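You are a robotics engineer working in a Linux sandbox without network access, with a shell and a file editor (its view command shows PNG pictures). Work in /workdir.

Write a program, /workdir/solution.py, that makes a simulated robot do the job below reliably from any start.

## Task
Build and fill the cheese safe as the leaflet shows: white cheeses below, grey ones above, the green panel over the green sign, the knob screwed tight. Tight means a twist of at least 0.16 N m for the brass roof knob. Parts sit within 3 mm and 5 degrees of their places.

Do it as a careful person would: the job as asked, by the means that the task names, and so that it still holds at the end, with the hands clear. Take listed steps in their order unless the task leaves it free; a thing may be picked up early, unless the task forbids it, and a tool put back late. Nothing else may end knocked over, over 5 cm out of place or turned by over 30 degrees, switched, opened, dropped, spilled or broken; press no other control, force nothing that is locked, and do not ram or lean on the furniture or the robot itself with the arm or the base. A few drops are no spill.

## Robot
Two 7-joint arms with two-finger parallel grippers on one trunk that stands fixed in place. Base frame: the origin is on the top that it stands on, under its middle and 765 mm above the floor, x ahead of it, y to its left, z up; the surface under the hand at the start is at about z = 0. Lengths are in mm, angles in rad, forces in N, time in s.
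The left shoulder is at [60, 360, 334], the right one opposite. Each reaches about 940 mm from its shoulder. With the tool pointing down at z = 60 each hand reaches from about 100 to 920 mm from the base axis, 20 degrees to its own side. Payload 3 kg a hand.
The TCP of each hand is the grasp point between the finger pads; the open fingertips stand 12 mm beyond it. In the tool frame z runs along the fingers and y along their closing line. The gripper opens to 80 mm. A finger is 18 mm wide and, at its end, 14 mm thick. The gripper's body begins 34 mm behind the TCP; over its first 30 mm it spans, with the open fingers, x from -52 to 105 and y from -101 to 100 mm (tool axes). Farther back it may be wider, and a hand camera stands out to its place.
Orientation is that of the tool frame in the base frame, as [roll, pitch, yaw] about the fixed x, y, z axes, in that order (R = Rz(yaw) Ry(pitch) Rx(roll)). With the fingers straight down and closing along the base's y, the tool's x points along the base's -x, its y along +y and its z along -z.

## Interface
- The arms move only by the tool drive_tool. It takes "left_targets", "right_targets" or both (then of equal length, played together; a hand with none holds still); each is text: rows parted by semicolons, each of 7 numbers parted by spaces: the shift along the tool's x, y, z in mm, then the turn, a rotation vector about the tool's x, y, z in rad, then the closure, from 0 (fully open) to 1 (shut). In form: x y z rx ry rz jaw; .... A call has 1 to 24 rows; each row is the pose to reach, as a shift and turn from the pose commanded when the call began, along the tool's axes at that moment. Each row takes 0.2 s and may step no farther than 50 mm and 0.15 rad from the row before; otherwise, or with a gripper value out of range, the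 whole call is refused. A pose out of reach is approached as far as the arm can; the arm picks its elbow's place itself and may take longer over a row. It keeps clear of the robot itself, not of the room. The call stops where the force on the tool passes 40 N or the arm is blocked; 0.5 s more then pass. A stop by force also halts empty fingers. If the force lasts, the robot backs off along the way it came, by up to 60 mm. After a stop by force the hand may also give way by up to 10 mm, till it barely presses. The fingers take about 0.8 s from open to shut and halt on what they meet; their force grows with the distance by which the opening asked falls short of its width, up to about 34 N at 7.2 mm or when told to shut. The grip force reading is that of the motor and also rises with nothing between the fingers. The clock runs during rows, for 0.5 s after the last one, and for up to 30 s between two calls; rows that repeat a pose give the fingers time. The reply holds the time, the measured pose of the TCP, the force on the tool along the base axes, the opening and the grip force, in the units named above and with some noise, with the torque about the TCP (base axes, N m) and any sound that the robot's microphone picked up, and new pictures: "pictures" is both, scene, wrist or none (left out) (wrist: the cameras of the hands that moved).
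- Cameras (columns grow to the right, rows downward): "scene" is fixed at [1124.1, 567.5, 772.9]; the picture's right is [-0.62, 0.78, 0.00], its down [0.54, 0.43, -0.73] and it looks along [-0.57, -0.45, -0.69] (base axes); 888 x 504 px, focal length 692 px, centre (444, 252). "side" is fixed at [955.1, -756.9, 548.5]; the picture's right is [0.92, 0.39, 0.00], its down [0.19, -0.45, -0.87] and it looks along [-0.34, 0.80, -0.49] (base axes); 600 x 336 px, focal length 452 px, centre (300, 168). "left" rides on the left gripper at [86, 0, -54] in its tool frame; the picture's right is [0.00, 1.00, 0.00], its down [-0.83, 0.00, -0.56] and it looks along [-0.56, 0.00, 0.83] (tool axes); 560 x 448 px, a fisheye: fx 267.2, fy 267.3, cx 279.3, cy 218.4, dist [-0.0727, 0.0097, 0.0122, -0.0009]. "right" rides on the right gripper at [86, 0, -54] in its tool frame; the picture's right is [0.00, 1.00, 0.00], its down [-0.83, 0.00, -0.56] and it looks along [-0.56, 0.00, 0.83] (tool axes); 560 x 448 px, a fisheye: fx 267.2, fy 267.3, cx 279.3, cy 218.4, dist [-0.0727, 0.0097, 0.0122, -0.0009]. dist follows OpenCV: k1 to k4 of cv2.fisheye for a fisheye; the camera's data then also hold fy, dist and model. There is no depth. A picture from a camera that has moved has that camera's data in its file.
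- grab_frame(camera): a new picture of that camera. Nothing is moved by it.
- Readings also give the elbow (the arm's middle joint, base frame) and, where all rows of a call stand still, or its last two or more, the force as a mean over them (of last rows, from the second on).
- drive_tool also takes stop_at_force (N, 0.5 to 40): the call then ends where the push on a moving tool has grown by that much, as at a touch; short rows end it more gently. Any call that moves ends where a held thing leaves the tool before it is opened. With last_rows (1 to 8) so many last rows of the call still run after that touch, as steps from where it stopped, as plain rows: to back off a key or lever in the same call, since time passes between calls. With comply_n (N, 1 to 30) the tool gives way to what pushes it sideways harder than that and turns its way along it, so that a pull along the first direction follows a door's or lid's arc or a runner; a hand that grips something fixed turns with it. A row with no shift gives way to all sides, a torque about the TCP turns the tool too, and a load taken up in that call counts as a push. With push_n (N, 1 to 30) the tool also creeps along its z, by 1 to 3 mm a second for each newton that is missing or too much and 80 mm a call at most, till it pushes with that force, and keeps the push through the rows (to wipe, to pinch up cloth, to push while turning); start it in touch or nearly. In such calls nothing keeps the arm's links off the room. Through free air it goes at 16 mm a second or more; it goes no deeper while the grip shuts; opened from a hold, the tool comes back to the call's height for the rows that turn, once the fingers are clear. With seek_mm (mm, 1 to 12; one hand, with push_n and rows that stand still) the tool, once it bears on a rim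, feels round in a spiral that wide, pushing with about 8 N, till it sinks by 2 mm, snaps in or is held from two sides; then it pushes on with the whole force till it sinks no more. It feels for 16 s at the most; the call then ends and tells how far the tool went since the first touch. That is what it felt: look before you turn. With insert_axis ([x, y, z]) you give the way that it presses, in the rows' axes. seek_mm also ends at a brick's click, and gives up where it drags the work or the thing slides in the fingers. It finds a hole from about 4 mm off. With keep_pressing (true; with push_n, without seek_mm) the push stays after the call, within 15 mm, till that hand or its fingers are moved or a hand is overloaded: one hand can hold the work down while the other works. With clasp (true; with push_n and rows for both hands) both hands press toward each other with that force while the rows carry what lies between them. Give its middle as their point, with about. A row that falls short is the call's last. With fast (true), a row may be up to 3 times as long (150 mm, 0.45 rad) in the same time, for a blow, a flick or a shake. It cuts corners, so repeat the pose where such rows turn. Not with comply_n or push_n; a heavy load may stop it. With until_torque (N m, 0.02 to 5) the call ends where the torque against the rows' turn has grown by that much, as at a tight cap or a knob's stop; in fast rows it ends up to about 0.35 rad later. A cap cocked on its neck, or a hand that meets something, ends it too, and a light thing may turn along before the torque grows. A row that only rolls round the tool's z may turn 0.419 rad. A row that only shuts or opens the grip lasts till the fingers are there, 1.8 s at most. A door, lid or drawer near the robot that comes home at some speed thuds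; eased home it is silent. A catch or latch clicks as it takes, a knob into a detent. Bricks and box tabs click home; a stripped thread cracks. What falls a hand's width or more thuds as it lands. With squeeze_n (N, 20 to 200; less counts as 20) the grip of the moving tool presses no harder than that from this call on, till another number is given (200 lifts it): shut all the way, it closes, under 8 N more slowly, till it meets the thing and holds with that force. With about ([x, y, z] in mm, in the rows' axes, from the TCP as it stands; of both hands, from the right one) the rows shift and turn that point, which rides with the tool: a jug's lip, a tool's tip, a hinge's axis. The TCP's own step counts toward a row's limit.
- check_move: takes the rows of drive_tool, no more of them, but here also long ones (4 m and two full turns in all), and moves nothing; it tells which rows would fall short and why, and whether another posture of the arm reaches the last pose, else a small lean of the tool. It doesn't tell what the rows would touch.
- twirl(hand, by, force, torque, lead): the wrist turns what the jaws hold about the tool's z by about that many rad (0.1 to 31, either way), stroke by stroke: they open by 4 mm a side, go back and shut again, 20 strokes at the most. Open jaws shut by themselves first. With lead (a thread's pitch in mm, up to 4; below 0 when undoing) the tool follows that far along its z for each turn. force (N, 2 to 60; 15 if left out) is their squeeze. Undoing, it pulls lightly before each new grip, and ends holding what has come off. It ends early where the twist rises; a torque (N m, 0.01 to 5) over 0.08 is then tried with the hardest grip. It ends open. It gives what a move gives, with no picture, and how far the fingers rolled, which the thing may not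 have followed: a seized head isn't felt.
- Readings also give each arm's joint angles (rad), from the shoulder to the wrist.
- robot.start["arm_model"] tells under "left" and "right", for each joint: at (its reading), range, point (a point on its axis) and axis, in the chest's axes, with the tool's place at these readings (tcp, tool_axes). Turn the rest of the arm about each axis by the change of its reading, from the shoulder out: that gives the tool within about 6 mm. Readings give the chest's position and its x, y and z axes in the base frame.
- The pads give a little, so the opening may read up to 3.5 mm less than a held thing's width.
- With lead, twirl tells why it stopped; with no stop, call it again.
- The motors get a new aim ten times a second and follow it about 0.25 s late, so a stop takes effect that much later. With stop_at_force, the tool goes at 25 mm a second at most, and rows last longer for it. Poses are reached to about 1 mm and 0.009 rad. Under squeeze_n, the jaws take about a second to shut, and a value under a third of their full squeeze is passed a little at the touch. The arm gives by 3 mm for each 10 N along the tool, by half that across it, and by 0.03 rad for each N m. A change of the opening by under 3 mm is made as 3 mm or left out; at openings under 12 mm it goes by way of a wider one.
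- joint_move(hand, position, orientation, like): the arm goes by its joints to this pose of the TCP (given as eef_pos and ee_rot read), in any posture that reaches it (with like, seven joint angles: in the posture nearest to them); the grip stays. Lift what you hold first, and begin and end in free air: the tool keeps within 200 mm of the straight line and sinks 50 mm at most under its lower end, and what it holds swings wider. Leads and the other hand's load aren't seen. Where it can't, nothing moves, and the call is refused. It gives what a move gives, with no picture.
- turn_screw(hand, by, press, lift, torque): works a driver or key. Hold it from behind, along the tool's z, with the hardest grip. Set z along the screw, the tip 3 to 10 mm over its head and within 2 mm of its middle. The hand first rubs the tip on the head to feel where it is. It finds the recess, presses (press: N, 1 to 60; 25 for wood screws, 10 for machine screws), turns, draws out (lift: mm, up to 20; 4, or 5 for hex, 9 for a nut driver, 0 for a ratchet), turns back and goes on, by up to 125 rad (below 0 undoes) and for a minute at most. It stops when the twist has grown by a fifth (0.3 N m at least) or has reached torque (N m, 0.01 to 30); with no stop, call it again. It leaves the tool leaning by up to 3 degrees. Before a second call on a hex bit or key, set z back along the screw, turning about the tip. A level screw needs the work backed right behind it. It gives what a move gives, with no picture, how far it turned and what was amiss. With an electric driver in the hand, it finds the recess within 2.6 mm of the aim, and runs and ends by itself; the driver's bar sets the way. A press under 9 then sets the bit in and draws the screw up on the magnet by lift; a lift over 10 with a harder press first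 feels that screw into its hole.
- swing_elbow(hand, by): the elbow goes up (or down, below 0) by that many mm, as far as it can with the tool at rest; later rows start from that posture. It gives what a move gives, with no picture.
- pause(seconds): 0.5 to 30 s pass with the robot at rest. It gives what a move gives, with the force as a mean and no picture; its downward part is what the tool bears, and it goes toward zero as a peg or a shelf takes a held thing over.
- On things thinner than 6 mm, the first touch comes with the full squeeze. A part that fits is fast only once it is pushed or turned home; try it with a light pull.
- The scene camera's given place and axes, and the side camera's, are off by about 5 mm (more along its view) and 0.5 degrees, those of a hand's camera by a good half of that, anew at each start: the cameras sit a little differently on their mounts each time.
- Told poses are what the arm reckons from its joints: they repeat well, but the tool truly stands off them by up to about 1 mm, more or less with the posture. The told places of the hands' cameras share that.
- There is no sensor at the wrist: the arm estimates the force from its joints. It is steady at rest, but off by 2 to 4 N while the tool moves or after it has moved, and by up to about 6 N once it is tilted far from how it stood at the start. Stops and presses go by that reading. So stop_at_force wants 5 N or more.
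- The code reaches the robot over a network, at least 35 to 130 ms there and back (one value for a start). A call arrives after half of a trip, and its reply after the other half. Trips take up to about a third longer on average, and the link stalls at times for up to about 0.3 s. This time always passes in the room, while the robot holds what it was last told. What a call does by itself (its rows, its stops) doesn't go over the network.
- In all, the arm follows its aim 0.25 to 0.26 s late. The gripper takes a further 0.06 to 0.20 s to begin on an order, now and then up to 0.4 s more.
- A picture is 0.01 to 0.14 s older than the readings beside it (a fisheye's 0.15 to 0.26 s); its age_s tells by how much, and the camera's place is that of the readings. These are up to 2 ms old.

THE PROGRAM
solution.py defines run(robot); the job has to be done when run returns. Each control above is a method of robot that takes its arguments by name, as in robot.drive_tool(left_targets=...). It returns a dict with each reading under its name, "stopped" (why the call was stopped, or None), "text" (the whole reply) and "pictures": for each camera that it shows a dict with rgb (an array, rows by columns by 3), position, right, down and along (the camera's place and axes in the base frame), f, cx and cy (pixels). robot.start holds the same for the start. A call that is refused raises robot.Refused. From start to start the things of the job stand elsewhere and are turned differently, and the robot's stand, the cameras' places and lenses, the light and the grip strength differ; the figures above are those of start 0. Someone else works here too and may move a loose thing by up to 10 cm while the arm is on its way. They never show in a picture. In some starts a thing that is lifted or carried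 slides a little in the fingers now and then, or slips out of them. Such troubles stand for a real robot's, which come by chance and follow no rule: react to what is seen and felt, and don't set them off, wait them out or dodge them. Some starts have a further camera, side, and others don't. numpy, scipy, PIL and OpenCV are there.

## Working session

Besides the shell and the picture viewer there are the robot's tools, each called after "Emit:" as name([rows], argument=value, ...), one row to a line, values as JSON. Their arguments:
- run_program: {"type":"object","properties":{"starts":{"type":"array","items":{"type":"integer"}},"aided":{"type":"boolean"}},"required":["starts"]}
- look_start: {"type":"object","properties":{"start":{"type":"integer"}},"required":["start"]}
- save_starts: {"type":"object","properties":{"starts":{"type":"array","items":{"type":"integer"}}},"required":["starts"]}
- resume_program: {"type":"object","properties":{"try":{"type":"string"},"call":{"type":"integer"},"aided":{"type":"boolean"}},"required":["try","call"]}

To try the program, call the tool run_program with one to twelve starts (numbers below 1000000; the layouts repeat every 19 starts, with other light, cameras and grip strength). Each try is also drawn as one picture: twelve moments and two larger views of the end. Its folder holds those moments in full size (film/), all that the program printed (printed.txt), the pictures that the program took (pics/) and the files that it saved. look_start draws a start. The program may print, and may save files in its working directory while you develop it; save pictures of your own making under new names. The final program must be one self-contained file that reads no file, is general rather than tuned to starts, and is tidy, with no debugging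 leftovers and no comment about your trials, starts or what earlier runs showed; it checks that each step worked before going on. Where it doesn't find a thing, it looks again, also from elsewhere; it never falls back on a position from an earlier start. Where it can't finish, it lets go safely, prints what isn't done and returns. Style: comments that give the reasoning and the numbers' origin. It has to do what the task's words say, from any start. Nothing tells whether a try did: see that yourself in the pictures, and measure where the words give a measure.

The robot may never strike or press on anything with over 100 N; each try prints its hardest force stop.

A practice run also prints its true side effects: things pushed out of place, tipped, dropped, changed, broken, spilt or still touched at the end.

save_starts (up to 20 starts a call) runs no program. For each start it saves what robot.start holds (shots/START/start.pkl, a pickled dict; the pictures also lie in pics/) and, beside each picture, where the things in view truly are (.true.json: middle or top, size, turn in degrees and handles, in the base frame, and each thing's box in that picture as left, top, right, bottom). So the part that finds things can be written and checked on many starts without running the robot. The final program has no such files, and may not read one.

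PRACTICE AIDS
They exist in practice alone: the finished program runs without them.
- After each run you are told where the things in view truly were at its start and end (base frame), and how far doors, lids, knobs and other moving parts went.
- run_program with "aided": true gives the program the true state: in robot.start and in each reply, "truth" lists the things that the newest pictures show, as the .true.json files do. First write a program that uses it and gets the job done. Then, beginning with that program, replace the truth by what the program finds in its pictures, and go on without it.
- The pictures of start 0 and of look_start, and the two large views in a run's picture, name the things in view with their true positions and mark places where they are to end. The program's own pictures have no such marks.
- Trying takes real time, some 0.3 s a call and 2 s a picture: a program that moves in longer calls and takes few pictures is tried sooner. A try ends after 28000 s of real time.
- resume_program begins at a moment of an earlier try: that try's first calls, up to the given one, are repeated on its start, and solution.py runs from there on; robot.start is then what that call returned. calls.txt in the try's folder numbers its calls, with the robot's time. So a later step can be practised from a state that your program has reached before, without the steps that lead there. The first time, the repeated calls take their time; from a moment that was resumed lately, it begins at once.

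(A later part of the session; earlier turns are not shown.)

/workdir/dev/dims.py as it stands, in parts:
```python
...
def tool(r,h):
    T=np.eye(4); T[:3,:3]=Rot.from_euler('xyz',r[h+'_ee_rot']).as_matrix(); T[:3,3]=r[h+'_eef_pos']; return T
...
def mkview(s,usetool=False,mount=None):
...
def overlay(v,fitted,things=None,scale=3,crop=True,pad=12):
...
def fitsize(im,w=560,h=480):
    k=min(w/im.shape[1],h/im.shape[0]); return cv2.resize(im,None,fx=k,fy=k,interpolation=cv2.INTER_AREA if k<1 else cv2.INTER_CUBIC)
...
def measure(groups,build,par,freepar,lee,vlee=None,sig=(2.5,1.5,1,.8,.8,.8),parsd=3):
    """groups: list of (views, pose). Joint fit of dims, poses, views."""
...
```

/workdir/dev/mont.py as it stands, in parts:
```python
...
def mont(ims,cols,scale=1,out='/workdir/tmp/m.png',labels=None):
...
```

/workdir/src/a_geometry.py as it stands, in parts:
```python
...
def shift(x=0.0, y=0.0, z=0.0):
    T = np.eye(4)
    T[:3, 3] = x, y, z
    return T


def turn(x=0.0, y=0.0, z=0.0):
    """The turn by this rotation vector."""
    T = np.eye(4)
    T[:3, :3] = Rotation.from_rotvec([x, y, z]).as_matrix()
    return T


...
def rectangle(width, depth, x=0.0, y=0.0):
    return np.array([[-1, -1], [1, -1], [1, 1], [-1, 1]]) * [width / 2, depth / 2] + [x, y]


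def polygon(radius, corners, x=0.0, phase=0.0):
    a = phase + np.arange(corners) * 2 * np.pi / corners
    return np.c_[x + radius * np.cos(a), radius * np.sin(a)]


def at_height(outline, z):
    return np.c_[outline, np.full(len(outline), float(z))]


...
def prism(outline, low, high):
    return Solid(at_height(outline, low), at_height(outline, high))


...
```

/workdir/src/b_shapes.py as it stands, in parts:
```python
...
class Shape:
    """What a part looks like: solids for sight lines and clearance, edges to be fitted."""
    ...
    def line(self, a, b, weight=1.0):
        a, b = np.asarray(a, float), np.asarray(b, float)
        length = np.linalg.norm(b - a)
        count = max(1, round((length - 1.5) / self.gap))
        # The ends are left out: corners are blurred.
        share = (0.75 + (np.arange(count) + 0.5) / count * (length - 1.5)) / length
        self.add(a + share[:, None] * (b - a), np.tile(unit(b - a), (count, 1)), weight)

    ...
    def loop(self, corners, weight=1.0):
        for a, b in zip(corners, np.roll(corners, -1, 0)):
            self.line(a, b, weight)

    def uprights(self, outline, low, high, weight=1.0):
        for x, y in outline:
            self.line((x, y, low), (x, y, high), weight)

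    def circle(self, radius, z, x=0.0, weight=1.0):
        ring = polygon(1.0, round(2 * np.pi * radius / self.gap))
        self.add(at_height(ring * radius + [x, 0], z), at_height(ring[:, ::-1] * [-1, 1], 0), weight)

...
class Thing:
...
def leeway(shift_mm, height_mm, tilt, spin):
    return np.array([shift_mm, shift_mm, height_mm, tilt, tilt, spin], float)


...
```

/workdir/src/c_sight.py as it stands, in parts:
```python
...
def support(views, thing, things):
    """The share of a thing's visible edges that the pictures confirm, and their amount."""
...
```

View /workdir/tmp/m1.png

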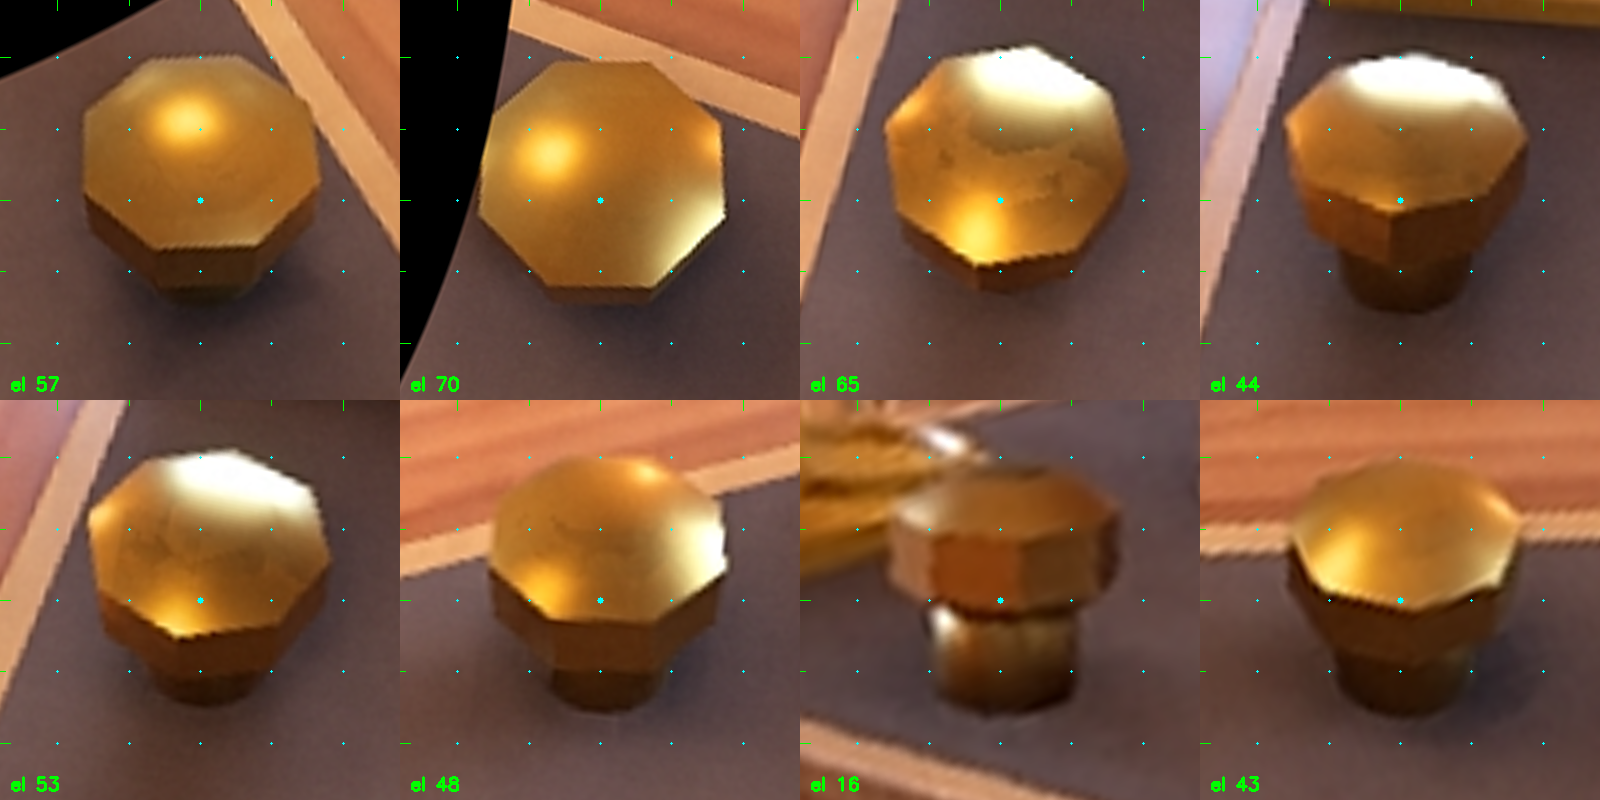

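View /workdir/tmp/m.png

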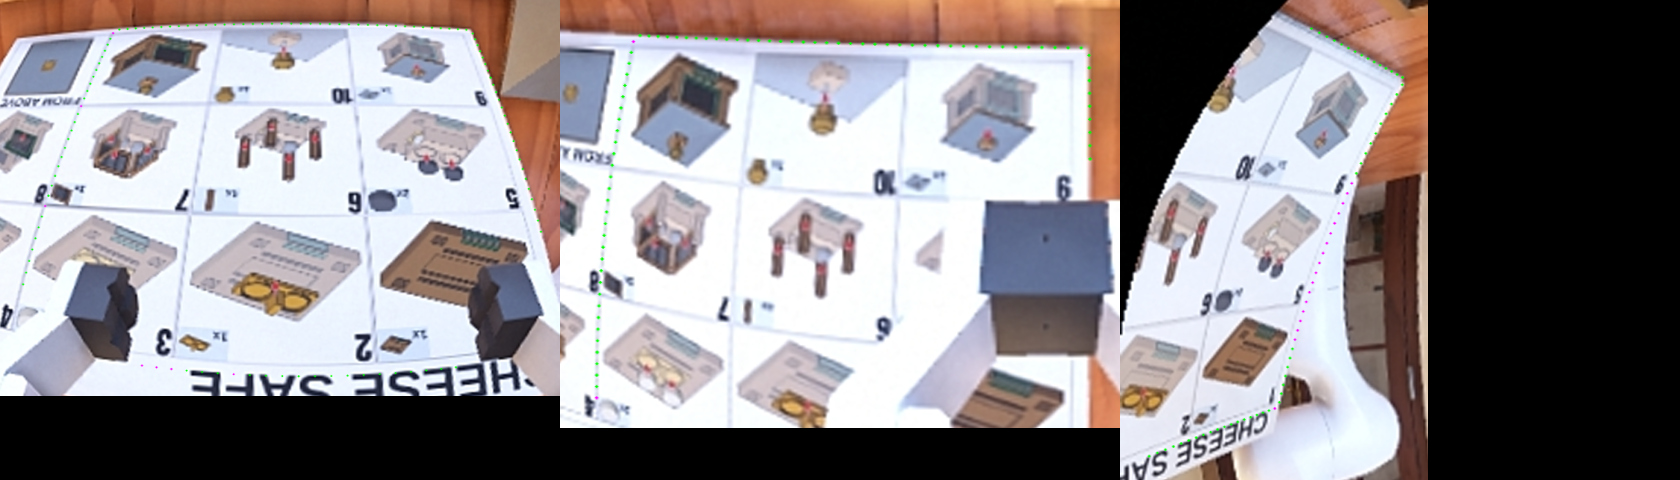

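```bash
cd /workdir; cat > tmp/t.py <<'E'
exec(open('/workdir/dev/dims.py').read())
S2,S3,S4=[pickle.load(open(f'/workdir/runs/00{k}_start0/shots.pkl','rb')) for k in (2,3,4)]
M={'right':shift(-.7,-1.2,1.2)@turn(*rad([-.14,.16,.05])),'left':np.eye(4)}
mv=lambda s:mkview(s,1,M)
vl=leeway(.1,.1,.0005,.0005)
ims=[]
def leaf(p):
    s=Shape('l',[],8,0); a=p['lean']/100; top=np.array([-np.sin(a),0,np.cos(a)])*p['len']; w=np.array([0,p['w']/2,0]); z=np.array([0,0,2.])
    s.loop(np.array([z-w,z+w,z+top+w,z+top-w])); return s
V=[mv(s) for s in (S2[0],S2[1],S2[2],S3[8],S3[13],S4[4],S4[7])]
p,th=measure([(V,shift(359,67,0)@turn(0,0,rad(-.7)))],leaf,dict(lean=52,len=315,w=426),['lean','len','w'],leeway(20,.1,.001,.05),vl,sig=(6,5,4,3,2,1.5,1),parsd=30)
ims+=[fitsize(overlay(V[i],th)) for i in (0,4)]
def knob(p):
    o=polygon(p['r']/np.cos(np.pi/8),8,0,np.pi/8)
    s=Shape('k',[prism(o,p['lo'],p['hi']),prism(polygon(p['n'],12),0,p['lo'])],2.5,20)
    s.loop(at_height(o,p['hi'])); s.loop(at_height(o,p['lo'])); s.uprights(o,14,26); s.circle(p['n'],0); s.rounds.append((p['n'],0,12)); return s
V=[mv(s) for s in (S3[0],S3[1],S3[2],S3[3],S4[9],S4[10],S2[5],S3[4])]
best=None
for y in (0,15,30):
    t=Thing(knob(dict(r=15.5,lo=14,hi=26,n=10)),shift(583.8,-163.3,8)@turn(0,0,rad(y))); fit(V,{t:leeway(2,.1,.001,.2)},[]); s=support(V,t,[t])[0]
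    if best is None or s>best[0]: best=(s,t.pose)
p,th=measure([(V,best[1])],knob,dict(r=15.5,lo=14,hi=26,n=10),['r','lo','hi','n'],leeway(2,.01,.001,.1),vl)
ims+=[fitsize(overlay(V[3],th))]
def cheese(p):
    s=Shape('c',[prism(polygon(19.5,12),.5,21.5)],3,11); s.circle(p['rt'],p['h']); s.circle(p['rb'],p['z']); s.rounds.append((p['r'],3,19)); return s
S=[S2[3],S2[4],S2[5],S2[6],S2[1],S2[2]]
V=[mv(s) for s in S]
p,th=measure([(V,shift(524,248,8)),([mv(s) for s in S],shift(604,246,8))],cheese,dict(rt=19.5,rb=19.5,r=20,h=21,z=1),['rt','rb','r','h','z'],leeway(2,.01,.001,.001),vl)
def panel(p):
    s=Shape('p',[box(-63.5,-47,-3,3,0,94),box(47,63.5,-3,3,0,94),box(-63.5,63.5,-3,3,82,94),box(-63.5,63.5,-3,3,0,12)],4,47)
    o=rectangle(p['l'],p['t']); s.loop(at_height(o,p['h'])); s.uprights(o,16,94)
    for y in (-1,1):
        a=np.array([[-p['w']/2,y*p['t']/2,25],[-p['w']/2,y*p['t']/2,p['u']],[p['w']/2,y*p['t']/2,p['u']],[p['w']/2,y*p['t']/2,25]])
        for k in range(3): s.line(a[k],a[k+1])
    return s
S=[S2[17],S2[18],S2[19],S2[20],S2[21],S3[15]]
G=[([mv(s) for s in S],shift(x,y,8)@turn(0,0,rad(88.8))) for x,y in ((607,410),(527,412))]
p,th=measure(G,panel,dict(l=127,t=6,h=94,w=94,u=82),['l','t','h','w','u'],leeway(2,1,.02,.01),leeway(.3,.3,.001,.001),sig=(4,3,2,1.5,1,.8))
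ims+=[fitsize(overlay(G[0][0][i],th[:1])) for i in (3,4)]
def rack(p):
    s=Shape('r',[],6,8); s.loop(at_height(rectangle(p['l'],p['w'],p['x'],p['y']),8)); s.loop(at_height(rectangle(p['l']-2*p['rim'],p['w']-2*p['rim'],p['x'],p['y']),8))
    for x in(-120,-40,40,120):
        s.loop(at_height(rectangle(p['ph'],p['ph'],x,0),p['phz'])); s.loop(at_height(rectangle(p['rw'],p['rl'],x,p['ry']),p['rz']))
        s.solids+= [box(x-11,x+11,-11,11,8,123),box(x-3,x+3,104-63.5,104+63.5,8,102)]
        s.loop(at_height(rectangle(22,22,x,0),123)); s.loop(at_height(rectangle(6,127,x,p['py']),102))
    return s
V=[mv(s) for s in (S2[17],S2[18],S2[19],S2[20],S3[15],S2[0],S2[4],S2[3])]
par=dict(l=328,w=268,x=0,y=41,rim=7,ph=33,phz=22,rw=20,rl=89,ry=104,rz=22,py=104)
p,th=measure([(V,shift(565,307,0)@turn(0,0,rad(-1.2)))],rack,par,list(par),leeway(2,.5,.002,.01),leeway(.3,.3,.001,.001),sig=(3,2,1.5,1,.8))
ims+=[fitsize(overlay(V[2],th))]
mont(ims,3)
def lip(p):
    s=Shape('l',[],4,0); s.loop(at_height(rectangle(178,178),0)); s.loop(at_height(rectangle(p['li'],p['li']),0)); return s
g=shift(-2.02,-.32,51.19)
for i in (5,6):
    v=mv(S4[i]); T0=shift(382.15,-273.14,7.42)@turn(0,rad(-4.74),0)@turn(0,0,rad(-4.43))
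    T=tool(S4[i]['read'],'right')@inv(tool(S4[1]['read'],'right'))@T0
    measure([([v],T)],lip,dict(li=165),['li'],leeway(3,3,.03,.03),sig=(3,2,1.5,1,.8))
E
python3 tmp/t.py
```

```text
lean 55.77(0.18), len 301.45(0.22), w 430.06(0.67)
   [358.97  67.29   0.08] yaw -0.69 tilt 0.06 support 0.72 563
r 14.84(0.04), lo 16.42(0.19), hi 26.49(0.12), n 9.79(0.10)
   [ 585.14 -163.91    7.93] yaw 21.65 tilt 0.06 support 0.70 522
rt 20.06(0.13), rb 20.20(0.16), r 20.26(0.15), h 19.75(0.18), z 2.33(0.21)
   [523.93 247.52   8.  ] yaw -0.00 tilt 0.00 support 0.83 227
   [603.77 245.66   8.  ] yaw -0.00 tilt 0.00 support 0.61 229
l 126.18(0.24), t 5.93(0.06), h 93.82(0.70), w 94.48(0.21), u 81.00(0.71)
   [608.55 407.62   8.18] yaw 88.67 tilt 0.76 support 0.80 853
   [528.42 410.05   7.69] yaw 88.65 tilt 0.39 support 0.80 684
l 328.79(0.23), w 268.54(0.17), x 0.14(0.12), y 40.08(0.12), rim 7.61(0.08), ph 33.34(0.15), phz 20.02(0.21), rw 19.82(0.18), rl 89.51(0.39), ry 103.78(0.22), rz 23.94(0.26), py 104.05(0.20)
   [565.23 305.59  -0.67] yaw -1.36 tilt 0.15 support 0.80 2993
li 163.86(0.29)
   [579.11 -45.81 295.79] yaw -1.82 tilt 46.22 support 0.85 295
li 163.67(0.29)
   [579.17 -33.52 312.47] yaw -3.34 tilt 69.84 support 0.83 296
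```

View /workdir/tmp/m.png

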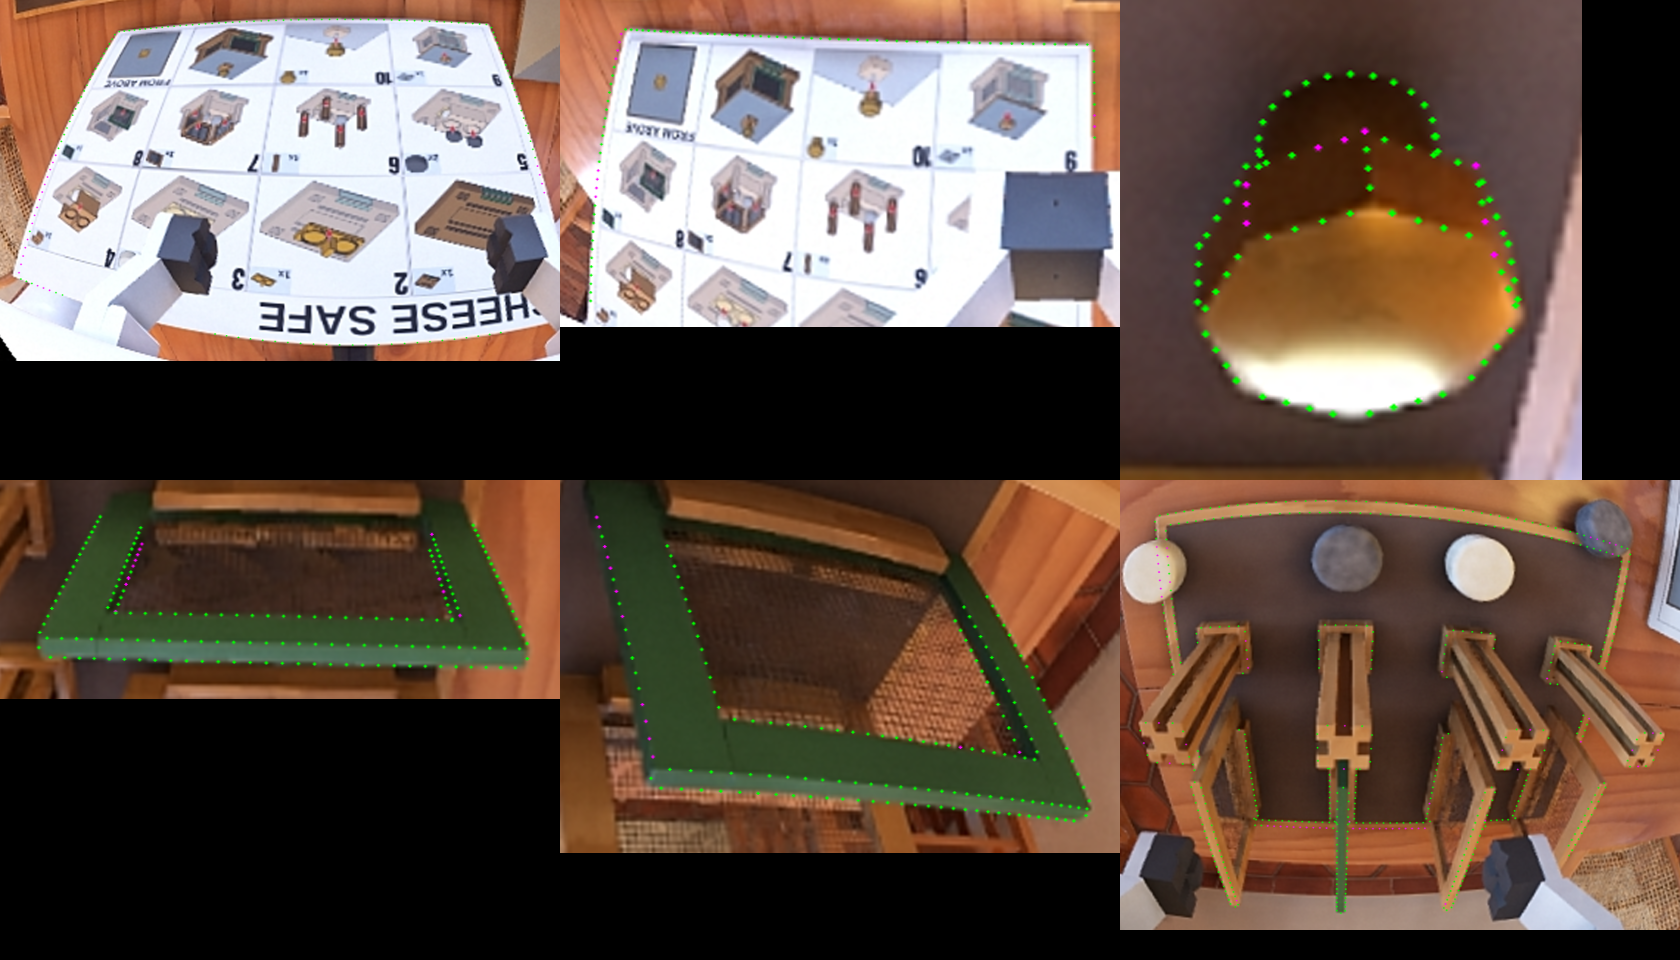

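```bash
cd /workdir; ls; ls src dev runs; cat src/a_geometry.py src/b_shapes.py
```

```text
dev
pics
runs
shots
solution.py
src
start0
tmp
dev:
dims.py
e1.py
e2.py
e3.py
e4.py
mont.py
vis.py
xlib.py

runs:
002_start0
003_start0
004_start0
005_start0

src:
a_geometry.py
b_shapes.py
c_sight.py
import itertools

import cv2
import numpy as np
from scipy.spatial.transform import Rotation

rad = np.radians
UP = np.array([0.0, 0.0, 1.0])


# ---------------------------------------------------------------- geometry
# Poses are 4 x 4 matrices; lengths are in mm.

def shift(x=0.0, y=0.0, z=0.0):
    T = np.eye(4)
    T[:3, 3] = x, y, z
    return T


def turn(x=0.0, y=0.0, z=0.0):
    """The turn by this rotation vector."""
    T = np.eye(4)
    T[:3, :3] = Rotation.from_rotvec([x, y, z]).as_matrix()
    return T


def inv(T):
    out = np.eye(4)
    out[:3, :3] = T[:3, :3].T
    out[:3, 3] = -T[:3, :3].T @ T[:3, 3]
    return out


def carry(T, points):
    return np.asarray(points, float) @ T[:3, :3].T + T[:3, 3]


def rotvec(T):
    return Rotation.from_matrix(T[:3, :3]).as_rotvec()


def yaw_of(T):
    return np.arctan2(T[1, 0] - T[0, 1], T[0, 0] + T[1, 1])


def tilt_of(T):
    return np.arccos(np.clip(T[2, 2], -1, 1))


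def wrap(angle, period=2 * np.pi):
    return (angle + period / 2) % period - period / 2


def unit(v):
    v = np.asarray(v, float)
    return v / (np.linalg.norm(v, axis=-1, keepdims=True) + 1e-12)


def nudged(T, step, about):
    """T after a shift step[:3] and a turn step[3:] about a point, both in base axes."""
    return shift(*(about + step[:3])) @ turn(*step[3:]) @ shift(*-about) @ T


def apart(A, B):
    """Distance and angle between two poses."""
    return np.linalg.norm(A[:3, 3] - B[:3, 3]), np.linalg.norm(rotvec(inv(A) @ B))


def between(A, B, share):
    out = A @ turn(*rotvec(inv(A) @ B) * share)
    out[:3, 3] = A[:3, 3] + share * (B[:3, 3] - A[:3, 3])
    return out


def rectangle(width, depth, x=0.0, y=0.0):
    return np.array([[-1, -1], [1, -1], [1, 1], [-1, 1]]) * [width / 2, depth / 2] + [x, y]


def polygon(radius, corners, x=0.0, phase=0.0):
    a = phase + np.arange(corners) * 2 * np.pi / corners
    return np.c_[x + radius * np.cos(a), radius * np.sin(a)]


def at_height(outline, z):
    return np.c_[outline, np.full(len(outline), float(z))]


class Solid:
    """A convex body between two outlines with matching corners, kept as its face planes."""

    def __init__(self, lower, upper):
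        lower, upper = np.asarray(lower, float), np.asarray(upper, float)
        self.corners = np.vstack([lower, upper])
        self.middle = self.corners.mean(0)
        self.radius = np.linalg.norm(self.corners - self.middle, axis=1).max()
        self.lower, self.upper = lower, upper
        along = np.roll(lower, -1, 0) - lower
        caps = [np.cross(o[1] - o[0], o[2] - o[1]) for o in (lower, upper)]
        normals = unit(np.vstack([np.cross(along, upper - lower)] + caps))
        on = np.vstack([lower, lower[0], upper[0]])
        self.normals = normals * np.sign(((on - self.middle) * normals).sum(1))[:, None]
        self.offsets = (on * self.normals).sum(1)

    def distance(self, points):
        """Distance from the body (a lower bound beyond its edges), below 0 inside."""
        return (points @ self.normals.T - self.offsets).max(-1)

    def blocks(self, points, eye, grow):
        """Which of the sight lines from the points to the eye pass through the body."""
        start = points @ self.normals.T - self.offsets - grow
        rate = (eye - points) @ self.normals.T
        rate[np.abs(rate) < 1e-9] = 1e-9
        t = -start / rate
        enter = np.where(rate < 0, t, 0).max(1).clip(0)
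        leave = np.where(rate > 0, t, 1).min(1).clip(None, 1)
        return enter < leave

    def skin(self, gap):
        """Points all over the surface, about gap apart."""
        def line(a, b):
            return np.linspace(a, b, int(np.linalg.norm(b - a, axis=-1).max() / gap) + 2)
        quads = [(self.lower[k - 1], self.lower[k], self.upper[k - 1], self.upper[k])
                 for k in range(len(self.lower))]
        for cap in (self.lower, self.upper):
            quads += [(cap[k], cap[k + 1], cap[-1 - k], cap[-2 - k])
                      for k in range(len(cap) // 2 - 1)]
        sheets = []
        for a, b, c, d in quads:
            sides = line(np.array([a, c]), np.array([b, d]))
            sheets.append(line(sides[:, 0], sides[:, 1]).reshape(-1, 3))
        return np.unique(np.vstack(sheets).round(2), axis=0)


def prism(outline, low, high):
    return Solid(at_height(outline, low), at_height(outline, high))


def box(x0, x1, y0, y1, z0, z1):
    return prism(rectangle(x1 - x0, y1 - y0, (x0 + x1) / 2, (y0 + y1) / 2), z0, z1)


# ---------------------------------------------------------------- the kit and the hand

class Shape:
    """What a part looks like: solids for sight lines and clearance, edges to be fitted."""

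    def __init__(self, name, solids, gap, pivot_z):
        self.name, self.solids, self.gap = name, solids, gap
        self.pivot = np.array([0.0, 0.0, pivot_z])
        self.points, self.tangents = np.zeros((0, 3)), np.zeros((0, 3))
        self.weights = np.zeros(0)
        self.rounds = []

    def line(self, a, b, weight=1.0):
        a, b = np.asarray(a, float), np.asarray(b, float)
        length = np.linalg.norm(b - a)
        count = max(1, round((length - 1.5) / self.gap))
        # The ends are left out: corners are blurred.
        share = (0.75 + (np.arange(count) + 0.5) / count * (length - 1.5)) / length
        self.add(a + share[:, None] * (b - a), np.tile(unit(b - a), (count, 1)), weight)

    def add(self, points, tangents, weight):
        self.points = np.vstack([self.points, points])
        self.tangents = np.vstack([self.tangents, tangents])
        self.weights = np.r_[self.weights, np.full(len(points), weight)]

    def loop(self, corners, weight=1.0):
        for a, b in zip(corners, np.roll(corners, -1, 0)):
            self.line(a, b, weight)

    def uprights(self, outline, low, high, weight=1.0):
        for x, y in outline:
            self.line((x, y, low), (x, y, high), weight)

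    def circle(self, radius, z, x=0.0, weight=1.0):
        ring = polygon(1.0, round(2 * np.pi * radius / self.gap))
        self.add(at_height(ring * radius + [x, 0], z), at_height(ring[:, ::-1] * [-1, 1], 0), weight)

    def edges_from(self, eye):
        """Edge points, tangents and weights; round walls have their outline where the eye puts it."""
        points, tangents, weights = [self.points], [self.tangents], [self.weights]
        for radius, low, high in self.rounds:
            far = np.hypot(eye[0], eye[1])
            if far > radius * 1.2:
                z = np.arange(low + self.gap / 2, high, self.gap)
                for side in (-1, 1):
                    a = np.arctan2(eye[1], eye[0]) + side * np.arccos(radius / far)
                    points.append(np.c_[np.tile(radius * np.array([np.cos(a), np.sin(a)]), (len(z), 1)), z])
                    tangents.append(np.tile(UP, (len(z), 1)))
                    weights.append(np.ones(len(z)))
        return np.vstack(points), np.vstack(tangents), np.concatenate(weights)


class Thing:
    def __init__(self, shape, pose):
        self.shape, self.pose = shape, pose

    @property
    def pivot(self):
        return carry(self.pose, self.shape.pivot)


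def leeway(shift_mm, height_mm, tilt, spin):
    return np.array([shift_mm, shift_mm, height_mm, tilt, tilt, spin], float)


FIXED = leeway(1e-3, 1e-3, 1e-5, 1e-5)
MOUNT_LEEWAY = leeway(3, 3, 0.01, 0.01)
```

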